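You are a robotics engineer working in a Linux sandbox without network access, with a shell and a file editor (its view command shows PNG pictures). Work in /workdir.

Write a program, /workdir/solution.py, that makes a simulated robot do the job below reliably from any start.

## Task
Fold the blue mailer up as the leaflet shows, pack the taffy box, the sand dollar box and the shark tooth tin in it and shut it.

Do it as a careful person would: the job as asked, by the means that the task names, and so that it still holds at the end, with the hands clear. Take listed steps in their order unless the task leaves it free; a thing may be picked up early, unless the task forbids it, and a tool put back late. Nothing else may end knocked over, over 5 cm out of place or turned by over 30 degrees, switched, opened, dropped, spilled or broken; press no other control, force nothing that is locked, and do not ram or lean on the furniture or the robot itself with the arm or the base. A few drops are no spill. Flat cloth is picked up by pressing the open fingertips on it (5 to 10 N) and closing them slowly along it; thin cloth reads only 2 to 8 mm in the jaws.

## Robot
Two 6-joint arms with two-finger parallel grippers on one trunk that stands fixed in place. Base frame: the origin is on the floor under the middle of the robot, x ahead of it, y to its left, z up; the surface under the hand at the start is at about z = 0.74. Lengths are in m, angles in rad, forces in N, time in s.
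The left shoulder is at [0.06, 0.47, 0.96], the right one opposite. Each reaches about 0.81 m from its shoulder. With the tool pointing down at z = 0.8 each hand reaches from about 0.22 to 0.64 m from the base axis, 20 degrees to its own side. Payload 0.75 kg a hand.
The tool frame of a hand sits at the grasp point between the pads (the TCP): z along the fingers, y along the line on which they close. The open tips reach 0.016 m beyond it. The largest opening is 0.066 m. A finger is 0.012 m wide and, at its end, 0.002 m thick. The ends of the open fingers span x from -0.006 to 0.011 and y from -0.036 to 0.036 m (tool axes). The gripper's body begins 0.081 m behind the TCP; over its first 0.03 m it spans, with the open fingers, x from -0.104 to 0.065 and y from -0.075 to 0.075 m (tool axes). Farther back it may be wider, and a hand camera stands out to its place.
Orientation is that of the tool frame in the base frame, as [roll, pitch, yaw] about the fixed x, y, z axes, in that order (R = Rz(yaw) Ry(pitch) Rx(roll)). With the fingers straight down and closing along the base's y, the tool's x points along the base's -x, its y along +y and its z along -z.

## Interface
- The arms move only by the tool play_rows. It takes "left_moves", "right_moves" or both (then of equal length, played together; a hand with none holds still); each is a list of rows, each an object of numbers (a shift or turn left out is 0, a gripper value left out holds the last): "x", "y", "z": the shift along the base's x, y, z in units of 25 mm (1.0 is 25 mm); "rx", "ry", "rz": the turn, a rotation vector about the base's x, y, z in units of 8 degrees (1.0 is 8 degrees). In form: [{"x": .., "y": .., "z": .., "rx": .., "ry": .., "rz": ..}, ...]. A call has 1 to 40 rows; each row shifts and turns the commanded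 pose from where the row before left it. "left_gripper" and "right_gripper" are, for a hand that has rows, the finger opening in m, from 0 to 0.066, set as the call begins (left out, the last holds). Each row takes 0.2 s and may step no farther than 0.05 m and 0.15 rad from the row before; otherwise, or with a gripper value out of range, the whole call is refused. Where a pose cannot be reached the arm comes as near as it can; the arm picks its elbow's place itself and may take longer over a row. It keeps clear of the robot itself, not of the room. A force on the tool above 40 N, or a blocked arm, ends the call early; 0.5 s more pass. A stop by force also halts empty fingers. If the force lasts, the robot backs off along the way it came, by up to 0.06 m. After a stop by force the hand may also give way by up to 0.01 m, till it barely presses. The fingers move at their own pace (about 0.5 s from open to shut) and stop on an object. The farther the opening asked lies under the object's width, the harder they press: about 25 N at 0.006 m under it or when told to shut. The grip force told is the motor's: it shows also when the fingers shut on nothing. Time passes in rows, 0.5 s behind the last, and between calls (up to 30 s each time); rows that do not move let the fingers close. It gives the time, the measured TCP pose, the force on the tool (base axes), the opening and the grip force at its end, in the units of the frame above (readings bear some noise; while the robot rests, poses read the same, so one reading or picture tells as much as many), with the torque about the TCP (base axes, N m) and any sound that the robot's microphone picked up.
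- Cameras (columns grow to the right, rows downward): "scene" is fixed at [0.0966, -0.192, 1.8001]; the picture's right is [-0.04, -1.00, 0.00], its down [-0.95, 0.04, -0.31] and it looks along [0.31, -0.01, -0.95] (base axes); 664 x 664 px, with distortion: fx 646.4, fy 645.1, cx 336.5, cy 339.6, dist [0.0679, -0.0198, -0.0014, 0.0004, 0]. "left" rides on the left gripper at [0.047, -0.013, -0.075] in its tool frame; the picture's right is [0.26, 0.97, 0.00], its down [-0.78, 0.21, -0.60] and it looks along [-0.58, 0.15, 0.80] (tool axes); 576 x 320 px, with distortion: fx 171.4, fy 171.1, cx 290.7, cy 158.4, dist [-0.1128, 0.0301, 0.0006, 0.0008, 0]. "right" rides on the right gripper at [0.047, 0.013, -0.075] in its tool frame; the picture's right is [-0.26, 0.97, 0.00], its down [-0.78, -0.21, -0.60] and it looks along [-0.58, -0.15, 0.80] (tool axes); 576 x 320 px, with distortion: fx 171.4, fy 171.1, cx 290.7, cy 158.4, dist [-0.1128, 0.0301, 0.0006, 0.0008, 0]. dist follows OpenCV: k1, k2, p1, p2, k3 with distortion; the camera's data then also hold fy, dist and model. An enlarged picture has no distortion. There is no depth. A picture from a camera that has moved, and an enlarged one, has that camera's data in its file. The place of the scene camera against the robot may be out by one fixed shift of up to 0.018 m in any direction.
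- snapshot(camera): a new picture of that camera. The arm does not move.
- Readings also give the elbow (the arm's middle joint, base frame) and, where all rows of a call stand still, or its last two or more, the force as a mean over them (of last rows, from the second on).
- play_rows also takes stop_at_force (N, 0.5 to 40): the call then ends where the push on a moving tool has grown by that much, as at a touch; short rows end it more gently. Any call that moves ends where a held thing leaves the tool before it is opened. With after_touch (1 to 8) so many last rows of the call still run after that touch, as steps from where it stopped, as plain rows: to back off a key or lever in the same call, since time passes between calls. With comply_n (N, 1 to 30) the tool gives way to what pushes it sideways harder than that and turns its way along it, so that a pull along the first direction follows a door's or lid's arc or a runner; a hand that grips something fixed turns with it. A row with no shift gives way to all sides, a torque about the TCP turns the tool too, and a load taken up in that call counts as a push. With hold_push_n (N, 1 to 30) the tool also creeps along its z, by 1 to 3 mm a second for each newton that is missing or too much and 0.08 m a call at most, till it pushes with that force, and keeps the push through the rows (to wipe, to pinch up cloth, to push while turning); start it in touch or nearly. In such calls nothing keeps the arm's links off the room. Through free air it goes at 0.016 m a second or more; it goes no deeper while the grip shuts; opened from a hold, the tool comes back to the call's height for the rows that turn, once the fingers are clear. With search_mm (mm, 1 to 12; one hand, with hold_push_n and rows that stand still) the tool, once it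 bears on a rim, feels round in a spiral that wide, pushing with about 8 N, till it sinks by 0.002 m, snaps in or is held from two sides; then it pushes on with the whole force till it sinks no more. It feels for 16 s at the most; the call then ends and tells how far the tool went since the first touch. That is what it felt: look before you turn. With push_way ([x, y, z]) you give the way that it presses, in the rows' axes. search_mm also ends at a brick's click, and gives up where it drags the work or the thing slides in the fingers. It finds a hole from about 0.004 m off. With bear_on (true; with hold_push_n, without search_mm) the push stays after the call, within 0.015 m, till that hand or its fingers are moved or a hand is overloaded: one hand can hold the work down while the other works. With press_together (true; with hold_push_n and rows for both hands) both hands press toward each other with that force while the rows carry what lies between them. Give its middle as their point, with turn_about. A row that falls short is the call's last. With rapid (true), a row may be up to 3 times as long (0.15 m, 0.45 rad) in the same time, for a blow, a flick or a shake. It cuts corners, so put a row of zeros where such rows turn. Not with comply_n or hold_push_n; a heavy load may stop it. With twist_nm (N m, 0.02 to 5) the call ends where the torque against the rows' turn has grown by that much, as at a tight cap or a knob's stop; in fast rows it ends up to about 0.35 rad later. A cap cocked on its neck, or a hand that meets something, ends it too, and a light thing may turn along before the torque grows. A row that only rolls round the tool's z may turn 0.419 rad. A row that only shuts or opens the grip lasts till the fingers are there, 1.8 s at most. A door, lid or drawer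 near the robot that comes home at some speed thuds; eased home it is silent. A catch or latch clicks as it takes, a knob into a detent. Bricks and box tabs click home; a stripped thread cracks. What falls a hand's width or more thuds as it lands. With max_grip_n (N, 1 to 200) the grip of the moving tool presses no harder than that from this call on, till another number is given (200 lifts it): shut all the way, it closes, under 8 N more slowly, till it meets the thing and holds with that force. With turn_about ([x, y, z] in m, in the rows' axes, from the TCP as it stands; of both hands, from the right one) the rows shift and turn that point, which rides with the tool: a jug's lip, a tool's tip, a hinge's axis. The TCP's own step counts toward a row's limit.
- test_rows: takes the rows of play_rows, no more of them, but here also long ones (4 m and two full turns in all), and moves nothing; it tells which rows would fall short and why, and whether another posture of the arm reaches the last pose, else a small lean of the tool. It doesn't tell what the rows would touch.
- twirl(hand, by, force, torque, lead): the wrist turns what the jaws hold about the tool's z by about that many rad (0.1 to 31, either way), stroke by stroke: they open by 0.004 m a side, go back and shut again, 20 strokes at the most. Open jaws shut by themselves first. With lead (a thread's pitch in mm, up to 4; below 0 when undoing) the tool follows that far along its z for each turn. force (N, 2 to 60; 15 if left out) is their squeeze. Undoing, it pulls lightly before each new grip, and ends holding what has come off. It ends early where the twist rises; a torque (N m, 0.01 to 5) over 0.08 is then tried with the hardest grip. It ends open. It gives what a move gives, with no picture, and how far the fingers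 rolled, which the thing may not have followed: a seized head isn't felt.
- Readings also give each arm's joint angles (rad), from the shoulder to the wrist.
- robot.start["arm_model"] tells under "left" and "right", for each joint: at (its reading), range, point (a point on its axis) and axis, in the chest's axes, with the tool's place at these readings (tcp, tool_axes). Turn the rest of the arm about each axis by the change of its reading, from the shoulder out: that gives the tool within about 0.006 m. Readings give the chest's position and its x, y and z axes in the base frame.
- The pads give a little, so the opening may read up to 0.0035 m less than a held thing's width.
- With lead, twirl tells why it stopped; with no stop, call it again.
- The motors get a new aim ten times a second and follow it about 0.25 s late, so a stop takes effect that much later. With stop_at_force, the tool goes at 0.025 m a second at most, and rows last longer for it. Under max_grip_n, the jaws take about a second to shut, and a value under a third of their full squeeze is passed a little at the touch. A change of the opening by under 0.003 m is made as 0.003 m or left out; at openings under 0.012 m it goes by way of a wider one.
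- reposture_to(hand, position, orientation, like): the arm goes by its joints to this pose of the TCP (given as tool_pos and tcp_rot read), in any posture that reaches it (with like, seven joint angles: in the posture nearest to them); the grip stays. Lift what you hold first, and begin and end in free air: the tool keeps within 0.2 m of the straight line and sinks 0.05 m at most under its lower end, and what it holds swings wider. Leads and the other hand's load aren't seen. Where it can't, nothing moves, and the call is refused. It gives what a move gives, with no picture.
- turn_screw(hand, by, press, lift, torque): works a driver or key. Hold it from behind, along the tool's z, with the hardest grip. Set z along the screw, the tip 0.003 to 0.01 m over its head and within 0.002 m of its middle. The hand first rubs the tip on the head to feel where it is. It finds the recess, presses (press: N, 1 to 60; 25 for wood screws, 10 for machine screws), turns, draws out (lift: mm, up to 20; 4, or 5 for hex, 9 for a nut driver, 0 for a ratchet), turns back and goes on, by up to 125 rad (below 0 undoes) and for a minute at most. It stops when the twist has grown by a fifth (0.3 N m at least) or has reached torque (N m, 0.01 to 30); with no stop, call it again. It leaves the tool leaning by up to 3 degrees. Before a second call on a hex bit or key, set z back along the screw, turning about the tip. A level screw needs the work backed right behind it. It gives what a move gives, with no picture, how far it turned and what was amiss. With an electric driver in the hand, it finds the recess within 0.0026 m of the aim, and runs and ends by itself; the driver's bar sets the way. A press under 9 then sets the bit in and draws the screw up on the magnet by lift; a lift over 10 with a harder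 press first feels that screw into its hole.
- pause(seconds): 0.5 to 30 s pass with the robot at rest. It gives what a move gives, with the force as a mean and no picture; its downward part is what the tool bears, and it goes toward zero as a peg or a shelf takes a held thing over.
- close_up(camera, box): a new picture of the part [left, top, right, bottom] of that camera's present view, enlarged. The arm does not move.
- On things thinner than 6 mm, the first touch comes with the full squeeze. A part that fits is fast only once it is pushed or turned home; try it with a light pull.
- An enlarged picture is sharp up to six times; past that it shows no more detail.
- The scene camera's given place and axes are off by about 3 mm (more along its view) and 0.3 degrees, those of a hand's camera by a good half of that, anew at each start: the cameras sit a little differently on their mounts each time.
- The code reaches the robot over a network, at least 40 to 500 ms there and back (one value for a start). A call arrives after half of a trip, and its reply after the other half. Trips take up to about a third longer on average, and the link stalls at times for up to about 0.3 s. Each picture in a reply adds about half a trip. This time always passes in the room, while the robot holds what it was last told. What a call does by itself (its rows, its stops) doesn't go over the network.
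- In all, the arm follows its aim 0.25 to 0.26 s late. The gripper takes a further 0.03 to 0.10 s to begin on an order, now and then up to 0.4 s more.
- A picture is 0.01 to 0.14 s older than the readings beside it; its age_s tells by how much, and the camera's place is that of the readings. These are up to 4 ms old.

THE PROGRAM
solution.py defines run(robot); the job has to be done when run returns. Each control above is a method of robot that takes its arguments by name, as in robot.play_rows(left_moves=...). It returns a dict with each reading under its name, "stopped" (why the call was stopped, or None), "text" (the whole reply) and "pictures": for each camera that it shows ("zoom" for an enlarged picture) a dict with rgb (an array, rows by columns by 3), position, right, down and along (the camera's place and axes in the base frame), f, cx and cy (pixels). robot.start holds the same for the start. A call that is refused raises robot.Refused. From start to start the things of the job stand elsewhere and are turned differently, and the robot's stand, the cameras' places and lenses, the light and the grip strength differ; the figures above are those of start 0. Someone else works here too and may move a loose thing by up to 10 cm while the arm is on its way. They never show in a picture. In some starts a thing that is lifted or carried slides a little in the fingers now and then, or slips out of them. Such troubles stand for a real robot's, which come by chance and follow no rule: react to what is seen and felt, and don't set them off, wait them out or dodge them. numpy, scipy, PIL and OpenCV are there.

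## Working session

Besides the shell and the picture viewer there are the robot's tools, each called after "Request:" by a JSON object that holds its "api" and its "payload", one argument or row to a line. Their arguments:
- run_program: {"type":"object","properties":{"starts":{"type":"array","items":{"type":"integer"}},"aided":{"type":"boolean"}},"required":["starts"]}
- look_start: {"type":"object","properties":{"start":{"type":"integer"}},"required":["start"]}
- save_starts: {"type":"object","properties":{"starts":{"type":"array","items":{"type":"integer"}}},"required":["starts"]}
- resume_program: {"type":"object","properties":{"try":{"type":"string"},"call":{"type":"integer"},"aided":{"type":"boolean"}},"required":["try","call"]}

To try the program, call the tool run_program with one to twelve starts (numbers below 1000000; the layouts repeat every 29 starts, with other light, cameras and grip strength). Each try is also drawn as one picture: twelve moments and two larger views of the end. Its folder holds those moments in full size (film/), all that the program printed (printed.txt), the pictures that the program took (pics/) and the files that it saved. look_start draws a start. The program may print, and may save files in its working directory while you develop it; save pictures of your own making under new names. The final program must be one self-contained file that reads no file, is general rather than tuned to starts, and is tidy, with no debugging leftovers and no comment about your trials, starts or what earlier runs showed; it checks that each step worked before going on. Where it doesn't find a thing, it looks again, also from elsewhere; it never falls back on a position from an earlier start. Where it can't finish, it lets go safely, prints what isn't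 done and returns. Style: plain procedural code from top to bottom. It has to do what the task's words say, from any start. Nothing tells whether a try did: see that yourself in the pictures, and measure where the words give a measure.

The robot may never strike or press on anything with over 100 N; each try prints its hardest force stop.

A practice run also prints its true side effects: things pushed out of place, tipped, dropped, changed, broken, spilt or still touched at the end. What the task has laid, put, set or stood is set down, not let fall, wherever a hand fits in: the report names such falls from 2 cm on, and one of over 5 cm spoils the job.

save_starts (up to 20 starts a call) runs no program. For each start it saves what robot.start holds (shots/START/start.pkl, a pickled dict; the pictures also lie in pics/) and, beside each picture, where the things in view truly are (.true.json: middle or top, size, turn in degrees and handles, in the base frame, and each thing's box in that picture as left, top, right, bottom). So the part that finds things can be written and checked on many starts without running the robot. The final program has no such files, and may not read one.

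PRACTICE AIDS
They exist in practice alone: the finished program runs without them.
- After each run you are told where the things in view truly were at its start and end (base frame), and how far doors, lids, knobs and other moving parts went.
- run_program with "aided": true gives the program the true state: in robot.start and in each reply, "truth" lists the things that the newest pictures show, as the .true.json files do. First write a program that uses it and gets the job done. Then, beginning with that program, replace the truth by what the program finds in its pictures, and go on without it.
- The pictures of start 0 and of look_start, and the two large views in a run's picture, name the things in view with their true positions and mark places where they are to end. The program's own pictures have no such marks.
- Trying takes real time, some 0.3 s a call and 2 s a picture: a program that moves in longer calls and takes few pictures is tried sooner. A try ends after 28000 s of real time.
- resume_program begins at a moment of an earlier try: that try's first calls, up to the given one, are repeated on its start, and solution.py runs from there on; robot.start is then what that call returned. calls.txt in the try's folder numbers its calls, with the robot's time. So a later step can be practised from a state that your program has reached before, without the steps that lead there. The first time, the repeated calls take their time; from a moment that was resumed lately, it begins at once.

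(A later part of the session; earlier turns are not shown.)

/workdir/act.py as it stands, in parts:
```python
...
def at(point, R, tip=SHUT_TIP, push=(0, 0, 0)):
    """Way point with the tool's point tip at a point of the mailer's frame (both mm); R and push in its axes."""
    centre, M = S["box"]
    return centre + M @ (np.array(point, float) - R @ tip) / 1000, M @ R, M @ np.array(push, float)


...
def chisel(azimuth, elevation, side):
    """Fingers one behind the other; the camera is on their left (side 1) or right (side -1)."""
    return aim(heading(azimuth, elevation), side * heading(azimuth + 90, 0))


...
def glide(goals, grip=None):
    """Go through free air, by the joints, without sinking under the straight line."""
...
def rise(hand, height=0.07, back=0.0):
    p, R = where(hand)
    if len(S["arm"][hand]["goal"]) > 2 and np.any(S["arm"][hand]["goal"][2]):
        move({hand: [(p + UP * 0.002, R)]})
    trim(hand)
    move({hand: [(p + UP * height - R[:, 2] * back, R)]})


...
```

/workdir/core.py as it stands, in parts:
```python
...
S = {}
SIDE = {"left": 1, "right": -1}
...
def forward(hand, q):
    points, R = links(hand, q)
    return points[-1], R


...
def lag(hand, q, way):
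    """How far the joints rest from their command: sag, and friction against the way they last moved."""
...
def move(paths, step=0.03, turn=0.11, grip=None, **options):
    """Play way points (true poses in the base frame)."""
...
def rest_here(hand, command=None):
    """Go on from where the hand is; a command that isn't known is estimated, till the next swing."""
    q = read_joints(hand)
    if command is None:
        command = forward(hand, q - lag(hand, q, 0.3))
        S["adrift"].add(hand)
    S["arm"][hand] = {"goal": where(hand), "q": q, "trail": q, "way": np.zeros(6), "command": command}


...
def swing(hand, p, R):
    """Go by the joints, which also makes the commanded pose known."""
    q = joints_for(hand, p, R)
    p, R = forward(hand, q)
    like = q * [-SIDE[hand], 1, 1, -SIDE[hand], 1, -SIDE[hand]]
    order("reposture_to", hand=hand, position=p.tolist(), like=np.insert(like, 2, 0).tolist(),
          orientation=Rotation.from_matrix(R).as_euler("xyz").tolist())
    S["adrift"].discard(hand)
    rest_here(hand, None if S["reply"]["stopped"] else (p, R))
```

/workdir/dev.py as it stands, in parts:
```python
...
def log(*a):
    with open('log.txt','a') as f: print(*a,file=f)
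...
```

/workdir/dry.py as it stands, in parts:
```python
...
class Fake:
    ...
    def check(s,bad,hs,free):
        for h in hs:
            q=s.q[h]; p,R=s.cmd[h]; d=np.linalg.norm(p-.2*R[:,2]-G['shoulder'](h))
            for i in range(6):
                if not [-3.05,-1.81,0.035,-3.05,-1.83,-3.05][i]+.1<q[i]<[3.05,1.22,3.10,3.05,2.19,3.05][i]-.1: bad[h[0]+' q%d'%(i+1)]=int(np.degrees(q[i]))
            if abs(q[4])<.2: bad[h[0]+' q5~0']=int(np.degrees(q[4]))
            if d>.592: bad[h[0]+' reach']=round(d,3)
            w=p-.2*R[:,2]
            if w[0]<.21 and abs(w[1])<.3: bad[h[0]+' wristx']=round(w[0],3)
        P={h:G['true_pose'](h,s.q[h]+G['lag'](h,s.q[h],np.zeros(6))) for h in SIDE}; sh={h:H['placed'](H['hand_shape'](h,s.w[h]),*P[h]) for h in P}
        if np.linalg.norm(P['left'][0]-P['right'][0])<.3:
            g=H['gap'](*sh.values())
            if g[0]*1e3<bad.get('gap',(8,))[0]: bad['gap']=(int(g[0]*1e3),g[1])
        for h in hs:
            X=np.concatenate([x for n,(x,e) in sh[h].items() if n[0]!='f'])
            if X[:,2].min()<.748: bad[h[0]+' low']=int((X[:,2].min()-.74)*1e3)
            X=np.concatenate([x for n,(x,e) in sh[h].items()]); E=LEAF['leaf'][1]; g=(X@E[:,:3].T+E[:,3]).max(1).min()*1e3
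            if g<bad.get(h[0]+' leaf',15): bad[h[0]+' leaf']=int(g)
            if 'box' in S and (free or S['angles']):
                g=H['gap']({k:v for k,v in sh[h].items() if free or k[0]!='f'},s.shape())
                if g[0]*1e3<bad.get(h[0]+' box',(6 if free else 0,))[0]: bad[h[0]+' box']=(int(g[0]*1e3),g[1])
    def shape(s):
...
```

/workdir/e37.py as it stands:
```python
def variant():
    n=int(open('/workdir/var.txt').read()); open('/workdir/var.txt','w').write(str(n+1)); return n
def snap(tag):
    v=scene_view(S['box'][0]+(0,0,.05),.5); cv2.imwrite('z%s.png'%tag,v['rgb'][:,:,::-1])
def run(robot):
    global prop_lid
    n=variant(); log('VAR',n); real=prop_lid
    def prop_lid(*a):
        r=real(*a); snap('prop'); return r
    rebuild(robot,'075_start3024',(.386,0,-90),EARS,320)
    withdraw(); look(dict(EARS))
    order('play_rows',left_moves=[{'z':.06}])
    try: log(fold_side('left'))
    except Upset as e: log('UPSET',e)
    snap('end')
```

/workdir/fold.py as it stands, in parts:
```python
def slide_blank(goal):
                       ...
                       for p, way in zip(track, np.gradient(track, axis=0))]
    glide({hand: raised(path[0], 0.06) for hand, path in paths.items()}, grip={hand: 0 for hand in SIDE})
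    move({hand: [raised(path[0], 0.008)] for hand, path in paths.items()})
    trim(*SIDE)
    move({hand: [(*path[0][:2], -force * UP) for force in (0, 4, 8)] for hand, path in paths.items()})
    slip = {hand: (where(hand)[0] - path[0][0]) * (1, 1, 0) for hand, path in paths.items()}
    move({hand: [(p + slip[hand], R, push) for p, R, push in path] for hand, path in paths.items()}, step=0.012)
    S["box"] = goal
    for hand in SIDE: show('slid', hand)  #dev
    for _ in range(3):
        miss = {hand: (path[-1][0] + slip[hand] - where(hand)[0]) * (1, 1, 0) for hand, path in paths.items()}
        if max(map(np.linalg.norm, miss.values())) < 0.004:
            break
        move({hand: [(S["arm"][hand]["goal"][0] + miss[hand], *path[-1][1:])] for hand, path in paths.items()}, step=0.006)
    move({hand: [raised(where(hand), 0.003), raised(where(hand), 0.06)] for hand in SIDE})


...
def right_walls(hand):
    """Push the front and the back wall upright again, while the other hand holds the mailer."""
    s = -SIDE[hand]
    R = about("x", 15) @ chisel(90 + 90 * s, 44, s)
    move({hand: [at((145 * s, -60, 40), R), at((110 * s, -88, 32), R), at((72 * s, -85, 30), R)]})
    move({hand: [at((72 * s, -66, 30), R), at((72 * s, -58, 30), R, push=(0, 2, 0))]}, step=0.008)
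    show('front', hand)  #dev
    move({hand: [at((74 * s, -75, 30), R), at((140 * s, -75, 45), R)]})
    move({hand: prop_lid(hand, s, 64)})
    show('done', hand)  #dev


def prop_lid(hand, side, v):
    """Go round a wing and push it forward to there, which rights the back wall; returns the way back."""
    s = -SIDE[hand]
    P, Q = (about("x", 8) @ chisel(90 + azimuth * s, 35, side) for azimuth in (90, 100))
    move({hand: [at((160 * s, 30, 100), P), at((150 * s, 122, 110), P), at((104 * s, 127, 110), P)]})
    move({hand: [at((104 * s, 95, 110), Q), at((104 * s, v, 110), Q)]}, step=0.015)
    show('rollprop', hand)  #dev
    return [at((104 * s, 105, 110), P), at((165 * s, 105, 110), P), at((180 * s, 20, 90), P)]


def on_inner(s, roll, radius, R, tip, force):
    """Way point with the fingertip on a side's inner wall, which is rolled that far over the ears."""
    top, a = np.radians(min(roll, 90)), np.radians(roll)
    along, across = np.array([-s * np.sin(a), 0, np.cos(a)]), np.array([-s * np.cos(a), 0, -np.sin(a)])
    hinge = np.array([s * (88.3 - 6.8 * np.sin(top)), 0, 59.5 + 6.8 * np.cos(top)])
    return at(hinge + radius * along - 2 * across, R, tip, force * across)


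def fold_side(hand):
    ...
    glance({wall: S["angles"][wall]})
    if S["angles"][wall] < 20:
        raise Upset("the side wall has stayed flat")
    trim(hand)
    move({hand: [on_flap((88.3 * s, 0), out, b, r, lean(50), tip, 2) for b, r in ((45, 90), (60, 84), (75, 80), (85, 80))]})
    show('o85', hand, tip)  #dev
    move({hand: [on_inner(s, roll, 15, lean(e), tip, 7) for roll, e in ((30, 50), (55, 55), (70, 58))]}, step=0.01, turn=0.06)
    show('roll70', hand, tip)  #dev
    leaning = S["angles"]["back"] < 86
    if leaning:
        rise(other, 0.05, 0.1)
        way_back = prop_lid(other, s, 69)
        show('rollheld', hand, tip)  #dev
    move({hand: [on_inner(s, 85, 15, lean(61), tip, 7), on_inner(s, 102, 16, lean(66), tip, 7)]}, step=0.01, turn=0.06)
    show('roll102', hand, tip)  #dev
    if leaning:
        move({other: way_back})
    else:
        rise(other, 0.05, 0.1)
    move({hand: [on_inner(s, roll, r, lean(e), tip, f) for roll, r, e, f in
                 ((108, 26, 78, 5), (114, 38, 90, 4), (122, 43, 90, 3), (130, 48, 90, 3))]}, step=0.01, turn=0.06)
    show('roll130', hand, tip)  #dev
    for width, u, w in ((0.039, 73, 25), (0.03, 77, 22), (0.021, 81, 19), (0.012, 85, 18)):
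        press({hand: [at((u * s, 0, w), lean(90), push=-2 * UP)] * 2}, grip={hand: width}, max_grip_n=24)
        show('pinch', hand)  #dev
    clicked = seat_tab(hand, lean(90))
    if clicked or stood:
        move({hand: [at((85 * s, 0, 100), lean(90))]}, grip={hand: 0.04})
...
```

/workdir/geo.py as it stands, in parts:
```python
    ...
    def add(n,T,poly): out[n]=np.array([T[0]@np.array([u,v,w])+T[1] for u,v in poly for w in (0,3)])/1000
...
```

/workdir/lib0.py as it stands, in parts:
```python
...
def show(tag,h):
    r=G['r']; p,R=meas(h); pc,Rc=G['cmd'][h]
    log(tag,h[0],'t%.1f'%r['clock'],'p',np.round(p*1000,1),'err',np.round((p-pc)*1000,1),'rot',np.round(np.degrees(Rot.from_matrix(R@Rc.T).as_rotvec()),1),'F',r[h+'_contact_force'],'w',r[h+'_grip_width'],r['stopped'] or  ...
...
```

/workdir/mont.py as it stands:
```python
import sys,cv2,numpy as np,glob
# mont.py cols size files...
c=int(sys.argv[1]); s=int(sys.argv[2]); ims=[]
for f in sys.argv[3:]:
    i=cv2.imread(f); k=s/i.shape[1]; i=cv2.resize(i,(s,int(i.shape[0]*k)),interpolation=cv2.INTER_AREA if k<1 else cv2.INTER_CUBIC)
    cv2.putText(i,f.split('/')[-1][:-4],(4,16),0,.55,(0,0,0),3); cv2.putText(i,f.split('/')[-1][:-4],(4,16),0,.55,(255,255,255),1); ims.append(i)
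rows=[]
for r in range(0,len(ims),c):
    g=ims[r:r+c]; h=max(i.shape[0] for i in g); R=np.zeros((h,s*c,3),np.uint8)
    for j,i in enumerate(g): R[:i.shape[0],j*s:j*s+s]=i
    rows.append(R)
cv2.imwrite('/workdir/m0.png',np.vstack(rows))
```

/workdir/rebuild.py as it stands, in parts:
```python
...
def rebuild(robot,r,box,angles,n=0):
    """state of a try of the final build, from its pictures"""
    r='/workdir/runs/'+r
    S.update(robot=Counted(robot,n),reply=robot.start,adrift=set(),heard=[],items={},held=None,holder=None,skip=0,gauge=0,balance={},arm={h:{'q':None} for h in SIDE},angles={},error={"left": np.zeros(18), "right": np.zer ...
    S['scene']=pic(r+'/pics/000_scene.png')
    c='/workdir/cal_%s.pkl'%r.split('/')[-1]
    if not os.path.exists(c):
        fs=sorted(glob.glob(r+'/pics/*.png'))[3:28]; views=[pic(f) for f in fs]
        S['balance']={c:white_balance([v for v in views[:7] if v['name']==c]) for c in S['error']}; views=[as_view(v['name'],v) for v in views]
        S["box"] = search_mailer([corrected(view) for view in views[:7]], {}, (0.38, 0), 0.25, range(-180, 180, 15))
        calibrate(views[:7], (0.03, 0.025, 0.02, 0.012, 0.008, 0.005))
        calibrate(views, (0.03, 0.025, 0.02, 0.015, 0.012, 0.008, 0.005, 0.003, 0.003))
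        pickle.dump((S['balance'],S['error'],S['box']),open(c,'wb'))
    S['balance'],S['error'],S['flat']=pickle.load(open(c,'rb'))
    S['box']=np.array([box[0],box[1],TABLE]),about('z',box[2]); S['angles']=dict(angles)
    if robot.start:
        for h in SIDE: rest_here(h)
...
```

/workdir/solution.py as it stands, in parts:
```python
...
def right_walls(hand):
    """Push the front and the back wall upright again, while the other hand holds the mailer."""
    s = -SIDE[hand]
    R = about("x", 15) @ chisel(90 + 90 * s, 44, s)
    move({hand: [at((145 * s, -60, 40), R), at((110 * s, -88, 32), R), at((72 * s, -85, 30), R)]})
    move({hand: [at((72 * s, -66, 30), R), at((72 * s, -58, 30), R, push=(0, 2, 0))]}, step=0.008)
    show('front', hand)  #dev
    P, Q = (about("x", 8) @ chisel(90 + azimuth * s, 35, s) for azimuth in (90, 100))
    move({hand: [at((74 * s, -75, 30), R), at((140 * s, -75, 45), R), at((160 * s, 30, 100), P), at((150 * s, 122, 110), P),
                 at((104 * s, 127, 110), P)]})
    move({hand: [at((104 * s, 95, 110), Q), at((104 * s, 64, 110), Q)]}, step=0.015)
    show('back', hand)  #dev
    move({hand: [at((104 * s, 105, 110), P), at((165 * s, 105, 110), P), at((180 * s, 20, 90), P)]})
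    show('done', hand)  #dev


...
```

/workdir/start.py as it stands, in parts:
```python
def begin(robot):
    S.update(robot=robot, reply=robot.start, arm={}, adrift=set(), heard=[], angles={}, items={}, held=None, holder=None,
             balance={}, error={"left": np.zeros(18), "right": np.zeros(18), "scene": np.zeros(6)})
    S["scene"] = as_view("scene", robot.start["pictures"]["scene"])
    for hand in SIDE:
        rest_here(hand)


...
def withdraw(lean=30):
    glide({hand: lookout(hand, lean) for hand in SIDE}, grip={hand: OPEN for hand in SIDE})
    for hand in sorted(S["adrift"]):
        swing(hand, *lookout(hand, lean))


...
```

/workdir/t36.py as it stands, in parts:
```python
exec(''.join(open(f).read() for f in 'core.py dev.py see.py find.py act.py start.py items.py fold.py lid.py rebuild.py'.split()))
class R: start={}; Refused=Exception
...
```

```bash
cd /workdir && grep -n adrift *.py | grep -v solution.py | cut -c1-140; python3 - <<'E'
s=open('core.py').read()
s=s.replace('''        command = forward(hand, q - lag(hand, q, 0.3))
        S["adrift"].add(hand)
''','''        command = forward(hand, q - lag(hand, q, 0.3))
''').replace('''    S["adrift"].discard(hand)
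''','')
open('core.py','w').write(s)
s=open('start.py').read()
s=s.replace('arm={}, adrift=set(), heard=[], angles={}, items={}, held=None, holder=None,\n             balance={}, error','arm={}, heard=[], angles={}, items={}, held=None, holder=None, balance={},\n             error')
s=s.replace('for hand in sorted(S["adrift"]):','for hand in SIDE:')
open('start.py','w').write(s)
s=open('rebuild.py').read().replace('adrift=set(),','');open('rebuild.py','w').write(s)
E
grep -n adrift core.py start.py items.py act.py fold.py lid.py main.py; sed -n 1,22p start.py; sed -i 's/leaning = S\["angles"\]\["back"\] < 86/leaning = S["angles"]["back"] < 87/' fold.py; ./B && LEAF=21 python3 dry.py 21 "creasing" | sed -n '/right ears/,$p' | cut -c1-200
```

```text
core.py:202:        S["adrift"].add(hand)
core.py:219:    S["adrift"].discard(hand)
rebuild.py:9:    S.update(robot=Counted(robot,n),reply=robot.start,adrift=set(),heard=[],items={},held=None,holder=None,skip=0,gauge=0,balan
start.py:4:    S.update(robot=robot, reply=robot.start, arm={}, adrift=set(), heard=[], angles={}, items={}, held=None, holder=None,
start.py:20:    for hand in sorted(S["adrift"]):


def begin(robot):
    S.update(robot=robot, reply=robot.start, arm={}, heard=[], angles={}, items={}, held=None, holder=None, balance={},
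             error={"left": np.zeros(18), "right": np.zeros(18), "scene": np.zeros(6)})
    S["scene"] = as_view("scene", robot.start["pictures"]["scene"])
    for hand in SIDE:
        rest_here(hand)


def lookout(hand, lean=30):
    """High over the hand's own side of the table, with its camera turned toward the middle."""
    s = SIDE[hand]
    R = aim(heading(-90 * s, 90 - lean), (0, s, 0))
    return np.array([0.39, 0.36 * s, 1.16]) + 0.2 * R[:, 2], R


def withdraw(lean=30):
    glide({hand: lookout(hand, lean) for hand in SIDE}, grip={hand: OPEN for hand in SIDE})
    for hand in SIDE:
        swing(hand, *lookout(hand, lean))

-- folding the right ears t=281
96 run:1680 face_robot:1326 carry:1286 {'r q6': 169}
97 face_robot:1326 carry:1288 jaws:815 {'r q6': 169}
108 run:1698 run:1680 fold_ears:1348 {'r leaf': -15, 'r box': (-1, 'rail/rW')}
109 run:1698 run:1680 fold_ears:1351 {'r leaf': -11}
115 fold_ears:1359 right_walls:1374 prop_lid:1382 {'r leaf': -28}
116 fold_ears:1359 right_walls:1374 prop_lid:1383 {'r leaf': -16}
117 run:1680 fold_ears:1359 right_walls:1374 {'r leaf': -4}
-- folding the left ears t=395
128 run:1698 run:1680 fold_ears:1348 {'l box': (-8, 'rail/lW')}
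-- folding the left side t=469
159 run:1682 fold_side:1429 prop_lid:1382 {'r q6': -212, 'r leaf': -5}
160 run:1682 fold_side:1429 prop_lid:1383 {'r q6': -217, 'r leaf': 7}
162 run:1698 run:1682 fold_side:1434 {'r q6': -239}
180 fold_side:1451 withdraw:834 glide:748 {'r q6': -173}
-- folding the right side t=572
```

```bash
cd /workdir && cat items.py
```

```text
def strain(hand, p, R):
    """How ill a pose suits the arm; over 1 it is out of bounds."""
    q = inverse(hand, p, R)
    wrist = p - 0.2 * R[:, 2] - shoulder(hand)
    from_trunk = p[0] + (np.array([(0, 45, -90), (0, -45, -90), (30, 0, -80), (0, 0, -200)]) @ R[0]).min() / 1000
    return max(np.linalg.norm(wrist) / 0.588, q[1] / 1.16, abs(q[3]) / 2.2, abs(q[5]) / 2.85, q[4] / 2.1, 1.25 - q[4],
               0.22 / max(np.linalg.norm(wrist[:2]), 0.01), 0.215 / max(from_trunk, 0.01))


def grasp_pose(place, R, height=0.0):
    return place + (height + 0.006) * UP - R @ SHUT_TIP / 1000, R


def choose_grasp(hand, place, yaws, tilts):
    """Of the axes that can reach an item, those that are upright and keep the hand on its near side; or None."""
    corners = np.array([(0, 75, -85), (0, -75, -85), (65, 0, -80), (-104, 0, -95)]) / 1000
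    best = (np.inf, None)
    for yaw, tilt in grid(yaws, tilts):
        R = about("z", yaw) @ about("y", -tilt) @ DOWN
        if max(strain(hand, *grasp_pose(place, R, height)) for height in (0, 0.07)) < 1:
            cost = abs(tilt) + 4 * abs(inverse(hand, *grasp_pose(place, R))[5]) \
                + 600 * max(0, place[0] + (corners @ R[0]).max() - 0.54)
            best = min(best, (cost, R, tilt), key=lambda grasp: grasp[0])
    return best[1:]


def on_table(name):
    """Whether an item's place on the table is known, or can be found from one set of views or another."""
    for leans in ((-14, 10, 30), (-25, 0, 20, 42)):
        if S["items"].get(name) is None:
            views = [coloured(view) for view in survey(leans)]
            S["items"][name] = find_item(name, views, REGION)
    return S["items"][name] is not None


def locate(name):
    if not on_table(name):
        raise Upset(name + " is not on the table")
    return S["items"][name]


def hand_for(place):
    return "left" if place[1] > 0 else "right"


def look_closely(name, hand):
    """Look at an item from just above it; true if it still lies where it was taken to lie."""
    place = S["items"][name][0]
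    wait(0.5)
    view = hand_view(hand)
    keep(name[:4], [view])  #dev
    found = S["items"][name] = find_item(name, [coloured(view)], square(place, 0.12, 0.006))
    log(' ', name, 'seen', found and ((found[0] - place) * 1e3).round(), itemoff(name))  #dev
    return found is not None and np.linalg.norm(found[0] - place) < 0.025


def unfit(name, places):
    """How ill these places suit an item: off the bare table or near its edge, or close to another item."""
    half = ITEMS[name].max() / 2
    spots = places[:, None] + np.r_[ring(half + 0.03, 0), ring(half + 0.01, 0), ring(half / 2, 0)]
    cost = 10 * (1 - lookup(S["table"], (spots[..., :2] - REGION[0])[..., ::-1] / 0.008).mean(1))
    for other, found in S["items"].items():
        if found is not None and other != name:
            cost += 30 * np.maximum(0, half + ITEMS[other].max() / 2 + 0.045 - np.linalg.norm(places - found[0], axis=1))
    return cost


def pull_nearer(name, hand):
    """Press on an item that lies too far off to be grasped, and slide it toward the shoulder."""
    place, s = S["items"][name][0], SIDE[hand]
    turns = np.array([0, -15, 15, -30, 30])
    ways = np.array([about("z", turn) @ unit((shoulder(hand) - place) * (1, 1, 0)) for turn in turns])
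    way = ways[(unfit(name, place + 0.08 * ways) + 0.02 * np.abs(turns)).argmin()]
    choices = [chisel(np.degrees(np.arctan2(-way[1], -way[0])) + turn * s, elevation, -s)
               for turn, elevation in grid((0, 15, 30), range(30, 80, 5))]
    R = min(choices, key=lambda R: max(strain(hand, *grasp_pose(place + d * way, R, height))
                                       for d, height in grid((0, 0.08), (0.01, 0.08))))
    pose = lambda d, height, force=0: (*grasp_pose(S["items"][name][0] + d * way, R, THICK - 0.005 + height),
                                       force * (0.5 * way * (d > 0) - UP))
    log('  pull', np.degrees(np.arcsin(-R[2, 2])).round(), np.degrees(inverse(hand, *pose(0, 0)[:2])).round(), np.degrees(inverse(hand, *pose(0.08, 0)[:2])).round())  #dev
    glide({hand: pose(0, 0.06)}, grip={hand: 0})
    if look_closely(name, hand):
        move({hand: [pose(0, 0.008)]})
        trim(hand)
        move({hand: [pose(0, 0), pose(0, 0, 6), pose(0.01, 0, 6), pose(0.08, 0, 6), pose(0.08, 0.003)]}, step=0.008)
        S["items"][name] = S["items"][name][0] + 0.07 * way, S["items"][name][1]
        log('  pulled', itemoff(name))  #dev
    rise(hand)


def in_fingers(name, hand):
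    return -0.006 < S["reply"][hand + "_grip_width"] - ITEMS[name][1] < 0.004


def check_held(name, hand):
    if not in_fingers(name, hand):
        raise Upset(name + " is not in the fingers")


def pick(name, tilts):
    """Take an item off the table; tilts gives, for a hand, the leans of the tool that will do."""
    unseen = np.full(3, np.inf)
    for _ in range(6):
        place, yaw = locate(name)
        hand = hand_for(place)
        yaws = yaw + np.arange(0, 360, {TAFFY: 180, SAND: 90, TIN: 15}[name])
        R, *tilt = choose_grasp(hand, place, yaws, tilts(hand))
        if R is None:
            pull_nearer(name, hand)
            continue
        glide({hand: grasp_pose(place, R, 0.07)}, grip={hand: OPEN})
        if np.linalg.norm(place - unseen) > 0.006 and not look_closely(name, hand):
            unseen = place if S["items"][name] is None else unseen
            continue
        place, now = S["items"].pop(name)
        period = 180 if name == TAFFY else 90
        twist = (now - yaw + period / 2) % period - period / 2
        if abs(twist) > 20:
            S["items"][name] = place, now
            continue
        R = about("z", twist) @ R
        move({hand: [grasp_pose(place, R, 0.022)]})
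        trim(hand)
        move({hand: [grasp_pose(place, R)]}, step=0.008)
        move({hand: [grasp_pose(place, R)] * 6}, grip={hand: 0}, max_grip_n=9)
        show('gripped', hand)  #dev
        check_held(name, hand)
        S["held"] = name, hand, place, R
        move({hand: [grasp_pose(place, R, 0.028)]}, step=0.012)
        check_held(name, hand)
        return hand, tilt[0]
    raise Upset(name + " can't be grasped")


def obstruction(name, places):
    """How far an item at these places reaches into the room that the folding takes."""
    half = ITEMS[name].max() / 2
    in_lane = np.minimum(0.4 - np.abs(places[..., 1]), 0.09 - np.abs(places[..., 0] - 0.375))
    return half + np.maximum(in_lane, 0.3 - np.linalg.norm(places - WORK, axis=-1))


def parking_place(name, hand, tilt):
    """A bare spot on that hand's side, out of the way of the folding, and the axes with which to reach it."""
    s = SIDE[hand]
    places = SURFACE[(s * SURFACE[:, 1] > 0.15) & (np.linalg.norm(SURFACE - shoulder(hand), axis=1) < 0.6)]
    cost = unfit(name, places) + 10 * np.maximum(0, obstruction(name, places)) \
        + np.linalg.norm(places[:, :2] - (0.37, 0.42 * s), axis=1)
    yaws = {TAFFY: (0, 180), SAND: (0, 90, 180, 270), TIN: range(0, 360, 30)}[name]
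    for place in places[cost.argsort()]:
        R = choose_grasp(hand, place, yaws, [tilt])[0]
        if R is not None:
            return place, R
    raise Upset("there is no place for the " + name)


def put_down(name, hand, place, R):
    glide({hand: grasp_pose(place, R, 0.03)})
    check_held(name, hand)
    move({hand: [grasp_pose(place, R, 0.01)]})
    trim(hand)
    move({hand: [(*grasp_pose(place, R), -UP)]}, step=0.004)
    S["held"] = None
    move({hand: [grasp_pose(place, R)] * 2}, grip={hand: OPEN}, max_grip_n=200)
    move({hand: [grasp_pose(place, R, 0.07)]})
    S["items"][name] = place, yaw_of(about("z", -90) @ R[:, [1, 0, 2]])


def park(name):
    """Set an item aside, if it lies where the folding needs the room."""
    if obstruction(name, locate(name)[0]) < -0.03:
        return True
    hand, tilt = pick(name, lambda hand: range(-35, 36, 5))
    place, R = parking_place(name, hand, tilt)
    put_down(name, hand, place, R)
    look_closely(name, hand)
    glide({hand: lookout(hand)})
    return np.linalg.norm(locate(name)[0] - place) < 0.04


def seen_inside(name, pictures):
    spots = S["box"][0] + grid(around(0, 0.056, 0.004), around(0, 0.028, 0.004), [0]) @ S["box"][1].T
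    marks = item_marks(name, 0.003 + THICK * (name != TAFFY))
    found = best_place([coloured(view) for view in pictures], marks, spots[:, :2], [0])
    log(' ', name, 'inside %.2f' % found[0], local(found[1]).round(), truthof(name))  #dev
    return found[0] > 0.3


def pack(name):
    """Lay the taffy box on the mailer's floor, the two small things side by side on it."""
    if not on_table(name):
        return seen_inside(name, look())
    u, base = {TAFFY: (0, 3), SAND: (-29, 19), TIN: (29, 19)}[name]
    far = lambda hand: np.linalg.norm((at((u, 0, 0), DOWN)[0] - shoulder(hand))[:2]) - 0.572
    hand, tilt = pick(name, lambda hand: [-np.clip(300 * far(hand), 0, 15)])
    s = -SIDE[hand]
    R = about("z", 90 - 90 * s) @ about("y", -tilt) @ DOWN
    glide({hand: at((215 * s, -50, 38), R)})
    glance()
    move({hand: [at(point, R) for point in ((205 * s, -50, 83), (u, -50, 80), (u, -20, 71), (u, -8, base + 26))]},
         step=0.02)
    check_held(name, hand)
    trim(hand)
    move({hand: [at((u, -3, base + 10), R), at((u, -2, base + 7), R)]}, step=0.005)
    show('down', hand)  #dev
    S["held"], opening = None, min(OPEN, S["reply"][hand + "_grip_width"] + 0.007)
    move({hand: [at((u, -2, base + 8), R)] * 3}, grip={hand: opening}, max_grip_n=200)
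    move({hand: [at(point, R) for point in ((u, -3, base + 20), (u, -15, 66), (u, -50, 80), (150 * s, -50, 95))]},
         step=0.015)
    withdraw()
    return seen_inside(name, look())
```

```bash
cd /workdir && python3 - <<'E'
s=open('fold.py').read()
s=s.replace('prop_lid(hand, s, 64)','prop_lid(hand, 64)').replace('def prop_lid(hand, side, v):','def prop_lid(hand, v):').replace('chisel(90 + azimuth * s, 35, side)','chisel(90 + azimuth * s, 35, s)')
s=s.replace('''        rise(other, 0.05, 0.1)
        way_back = prop_lid(other, s, 69)
''','''        glide({other: at((-190 * s, 0, 110), chisel(90 - 90 * s, 45, -s))})
        way_back = prop_lid(other, 69)
''')
old=s[s.index('    leaning = S["angles"]'):s.index('    move({hand: [on_inner(s, roll, r, lean(e), tip, f) for roll, r, e, f in')]
print(old)
new='''    leaning = S["angles"]["back"] < 87
    if leaning:
        rise(other, 0.05, 0.1)
        glide({other: at((-190 * s, -10, 115), chisel(90 - 90 * s, 45, -s))})
        way_back = prop_lid(other, 69)
        show('rollheld', hand, tip)  #dev
    move({hand: [on_inner(s, 85, 15, lean(61), tip, 7), on_inner(s, 102, 16, lean(66), tip, 7)]}, step=0.01, turn=0.06)
    show('roll102', hand, tip)  #dev
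    if leaning:
        move({other: way_back})
    else:
        rise(other, 0.05, 0.1)
'''
s=s.replace(old,new)
open('fold.py','w').write(s)
E
./B && LEAF=21 python3 dry.py 21 "creasing" | sed -n '/left side/,$p' | cut -c1-200; sed -i 's/(6 if free else 0,)/(float(os.environ.get("GAP",6)) if free else 0,)/' dry.py;  GAP=30 python3 dry.py 21 "creasing" | sed -n '/left side/,/right side/p' | cut -c1-200; echo -n 0 > var.txt; ./B rebuild.py e37.py
```

```text
    leaning = S["angles"]["back"] < 87
    if leaning:
        glide({other: at((-190 * s, 0, 110), chisel(90 - 90 * s, 45, -s))})
        way_back = prop_lid(other, 69)
        show('rollheld', hand, tip)  #dev
    move({hand: [on_inner(s, 85, 15, lean(61), tip, 7), on_inner(s, 102, 16, lean(66), tip, 7)]}, step=0.01, turn=0.06)
    show('roll102', hand, tip)  #dev
    if leaning:
        move({other: way_back})
    else:
        rise(other, 0.05, 0.1)

-- folding the left side t=469
160 run:1683 fold_side:1430 prop_lid:1382 {'r leaf': -28}
161 run:1683 fold_side:1430 prop_lid:1383 {'r leaf': -16}
163 run:1699 run:1683 fold_side:1435 {'r leaf': -6}
-- folding the right side t=580
-- folding the left side t=469
141 fold_side:1401 hold:790 glide:748 {'r box': (29, 'cam/rW')}
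149 fold_side:1406 slip_under:1178 glide:748 {'l box': (11, 'f+/lI')}
160 run:1683 fold_side:1430 prop_lid:1382 {'r leaf': -28}
161 run:1683 fold_side:1430 prop_lid:1383 {'r leaf': -16}
163 run:1699 run:1683 fold_side:1435 {'r leaf': -6}
181 fold_side:1452 withdraw:834 glide:748 {'l box': (28, 'f+/lI')}
-- folding the right side t=580
```

Request:
{"api": "resume_program", "payload": {
  "try": "075_start3024",
  "call": 320,
  "aided": true
}}

```text
start 3024: the program ran to its end; ended at 576 s after 70 calls; force stops 0; side effects: none; picture: runs/087_start3024/film.png
truly, at the start (base frame, m): blue mailer middle [0.331, -0.031, 0.741], turned -69.0 degrees; taffy box middle [0.614, 0.269, 0.748], turned -145.0 degrees; blue mailer inside top [0.335, -0.029, 0.743], turned -69.0 degrees; sand dollar box middle [0.57, -0.139, 0.748], turned 23.0 degrees; shark tooth tin middle [0.486, -0.273, 0.748], turned -151.0 degrees; blue mailer right inner wall middle [0.396, -0.2, 0.741], turned to -0.0 degrees (shut 90.0, open 0.0); blue mailer right wall top middle [0.384, -0.171, 0.741], turned to -0.0 degrees (shut 90.0, open 0.0); blue mailer right outer wall middle [0.373, -0.141, 0.741], turned to -0.0 degrees (shut 90.0, open 0.0); blue mailer right front ear middle [0.295, -0.159, 0.741], turned to -0.0 degrees (shut 90.0, open 0.0); blue mailer right back ear middle [0.443, -0.103, 0.741], turned to 0.0 degrees (shut 90.0, open 0.0); blue mailer left back ear middle [0.367, 0.098, 0.741], turned to 0.0 degrees (shut 90.0, open 0.0); blue mailer front wall middle [0.256, -0.059, 0.741], turned to 0.0 degrees (shut 90.0, open 0.0); blue mailer left outer wall middle [0.29, 0.079, 0.741], turned to -0.0 degrees (shut 90.0, open 0.0); blue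 mailer left wall top middle [0.278, 0.109, 0.741], turned to -0.0 degrees (shut 90.0, open 0.0); blue mailer left inner wall middle [0.267, 0.139, 0.741], turned to -0.0 degrees (shut 90.0, open 0.0); blue mailer left lid wing middle [0.446, 0.117, 0.741], turned to 0.0 degrees (shut 90.0, open 0.0)
truly, at the end (base frame, m): blue mailer middle [0.386, -0.009, 0.741], turned -91.0 degrees; taffy box middle [0.368, 0.454, 0.748], turned 0.0 degrees; blue mailer inside top [0.39, -0.009, 0.743], turned -91.0 degrees; sand dollar box middle [0.364, -0.436, 0.748], turned 180.0 degrees; shark tooth tin middle [0.56, -0.347, 0.748], turned -130.0 degrees; blue mailer right lid wing middle [0.455, -0.107, 0.847], turned to 1.3 degrees (shut 90.0, open 0.0); blue mailer left lid wing middle [0.457, 0.089, 0.847], turned to 1.4 degrees (shut 90.0, open 0.0); blue mailer right inner wall middle [0.384, -0.19, 0.742], turned to -0.0 degrees (shut 90.0, open 0.0); blue mailer left wall top middle [0.386, 0.077, 0.8], turned to 84.6 degrees (shut 90.0, open 0.0); blue mailer right wall top middle [0.384, -0.159, 0.742], turned to -0.0 degrees (shut 90.0, open 0.0); blue mailer right back ear middle [0.415, -0.096, 0.77], turned to 84.0 degrees (shut 90.0, open 0.0); blue mailer right front ear middle [0.355, -0.094, 0.77], turned to 88.7 degrees (shut 90.0, open 0.0); blue mailer left outer wall middle [0.386, 0.08, 0.771], turned to 89.5 degrees (shut 90.0, open 0.0); blue mailer right outer wall middle [0.384, -0.126, 0.742], turned to 0.1 degrees (shut 90.0, open 0.0); blue mailer left inner wall middle [0.386, 0.073, 0.772], turned to 94.7 degrees (shut 90.0, open 0.0); blue mailer tuck flap middle [0.483, -0.01, 0.917], turned to 1.1 degrees (shut 90.0, open 0.0)
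truly, parts that move: blue mailer right inner wall turns from 90 (shut) to 0 (open) degrees: -0 at the start, -0.1 to -0 on the way, -0 at the end; blue mailer right wall top turns from 90 (shut) to 0 (open) degrees: -0 at the start, -0.1 to -0 on the way, -0 at the end; blue mailer right outer wall turns from 90 (shut) to 0 (open) degrees: -0 at the start, -0 to 0.3 on the way, 0.1 at the end; blue mailer right front ear turns from 90 (shut) to 0 (open) degrees: -0 at the start, -0 to 89 on the way, 88.7 at the end; blue mailer right back ear turns from 90 (shut) to 0 (open) degrees: 0 at the start, 0 to 84.3 on the way, 84 at the end; blue mailer left back ear turns from 90 (shut) to 0 (open) degrees: 0 at the start, 0 to 91.2 on the way, 89.4 at the end; blue mailer front wall turns from 90 (shut) to 0 (open) degrees: 0 at the start, 0 to 88.3 on the way, 88.3 at the end; blue mailer left outer wall turns from 90 (shut) to 0 (open) degrees: -0 at the start, -0 to 90.4 on the way, 89.5 at the end
```

```bash
cd /workdir && sed -n '/o85/,$p' $(./L)/log.txt | cut -c1-170; python3 mont.py 2 600 $(./L)/zprop.png $(./L)/zend.png
```

```text
   o85 l tip [-95   0  84] d [2 0 3] F [-7 -7  4] w48 box(4 -3 y0)  lBE=87 lO=81
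   roll70 l tip [-66  -4  67] d [ 2 -4 -2] F [-6 -6  7] w48 box(4 -3 y0)  lBE=90 lI=39 lO=90 lT=50
   rollprop r tip [106  72 109] d [ 2  3 -1] F [-5 12 -5] w0 box(4 -5 y-2)  B=92 lI=35 lT=57 rW=4
   rollheld l tip [-66  -4  66] d [ 3 -4 -3] F [-1 -2  4] w48 box(4 -6 y-3)  
   roll102 l tip [-68  -4  52] d [-3 -4 -6] F [-4 -5  7] w48 box(4 -6 y-3)  Lid=-16 lO=88 lT=93
   roll130 l tip [-46   1  30] d [-3  1  0] F [-3 -3  4] w48 box(4 -6 y-3)  B=85 lI=38 lT=96
   pinch l tip [-73   0  26] d [0 0 1] F [ 7  4 -1] w39 box(2 -6 y-3)  lI=45
   pinch l tip [-76  -2  22] d [ 1 -2  0] F [12  7 -5] w30 box(2 -7 y-3)  lI=56
   pinch l tip [-78  -2  22] d [ 3 -2  3] F [11  6  0] w22 box(4 -6 y-3)  lI=68
   pinch l tip [-80  -2  22] d [ 5 -2  4] F [9 5 1] w18 box(4 -6 y-3)  lI=84 lT=83
   hard l tip [-81  -1  22] d [ 4 -1  4] F [11  6  0] w8 box(7 -3 y-1) t1 lI=109 lT=71
  TEXT 373 heard: click
   eased l tip [-82  -1  21] d [ 3 -1  5] F [ 2  1 25] w8 box(6 -3 y-1) t1 lI=100 lT=80
   hard l tip [-83   0  23] d [2 0 6] F [3 3 0] w8 box(5 -1 y-1)  B=88
   eased l tip [-83   1  22] d [2 1 6] F [ 3  1 24] w9 box(4 -1 y-1)  lI=96 lT=85
   off l tip [-85  -1 100] d [ 0 -1  0] F [ 1  2 -6] w39 box(7 2 y-1)  Lid=-19
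  LOOK 5  err(4.1 -2.1 y-0.3) moved 5 mis 0.0123 1.13e+03 lO=91(+1)
True
```

View /workdir/m0.png

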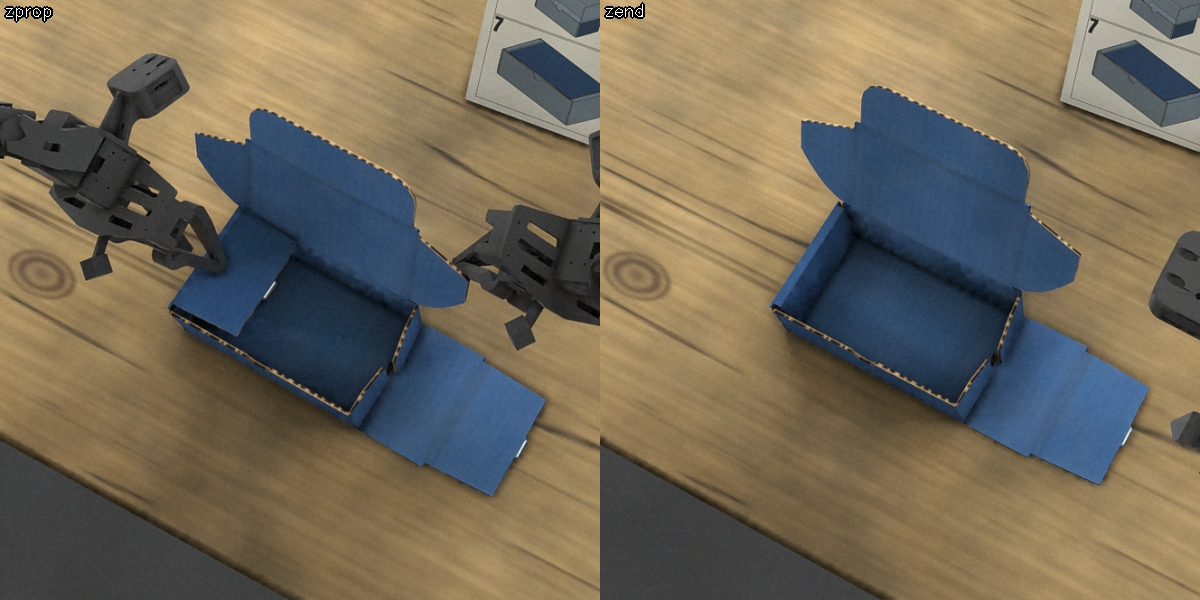

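```bash
cd /workdir && python3 - <<'E'
import glob,re,collections
out=[]
for f in sorted(glob.glob('runs/0[5-9]*/log.txt')):
    step='';last=None
    for l in open(f):
        if l.startswith('STEP'): step=l
        if 'LOOK' in l and 'left ears' in step:
            m=re.search(r' B=(\d+)\(([^)]*)\)',l)
            if m: last=m.groups()
    if last: out.append('%s%s'%last)
print(' '.join(sorted(out)))
E
sed -n '/^def fit_mailer/,/^def loose/p' see.py
```

```text
82+1 84+1 85+0 85+1 85+1 85+1 85+1 85+1 85+1 86+1 86+1 86+1 86+1 86+1 86+1 86+1 87+1 87+1 87+1 87+1 87+1 87+1 87+1 87+1 87+1 87+1 87+1 87+1 87+1 88+1 88+1 88+1 89+1
def fit_mailer(views, box, expected, changed, loose):
    """Fit the mailer to the views: its pose, its hinges' angles, the share of it on wood, and the blue it covers."""
    angles, free = dict(expected), list(dict.fromkeys(changed + loose))
    bent = lambda x: dict(angles, **{name: angles[name] + d for name, d in zip(free, x[3:])})
    for _ in range(4):
        angles.update({name: expected[name] for name in loose if name not in changed})
        for name in changed * min(2, len(changed)):
            angles[name] = scan_hinge(views, box, angles, name, expected[name])
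        x, _, _ = settle(lambda x: (views, panel_poses(shifted(box, x), bent(x))),
                         np.r_[0.015, 0.015, 8, [8] * len(free)], (0.02, 0.015, 0.01, 0.006, 0.004, 0.003, 0.003))
        box, angles = shifted(box, x), bent(x)
        if np.hypot(x[0], x[1]) < 0.003 and abs(x[2]) < 1:
            break
    poses, names = panel_poses(box, angles), list(PANELS)
    card = np.concatenate([lookup(view["card"], project(view, placed(poses, *FACES))) for view in views])
    return box, angles, (1 + (card < -0.5).sum()) / (1 + (np.abs(card) > 0.5).sum()), \
        sum(blue_under(views, poses, [name], names[:k]) for k, name in enumerate(names))


def loose_hinges():
```

```bash
cd /workdir && sed -i 's/leaning = S\["angles"\]\["back"\] < 87/leaning = S["angles"]["back"] < 85/; s/way_back = prop_lid(other, 69)/way_back = prop_lid(other, 70)/' fold.py && ./B && sed -i 's/leaning = S\["angles"\]\["back"\] < 85/leaning = S["angles"]["back"] < 85 or s < 0/' solution.py && grep -n "leaning =" solution.py && python3 -c "print([ (n,n%29) for n in (3008,3023,3024)])"
```

```text
1426:    leaning = S["angles"]["back"] < 85 or s < 0
[(3008, 21), (3023, 7), (3024, 8)]
```

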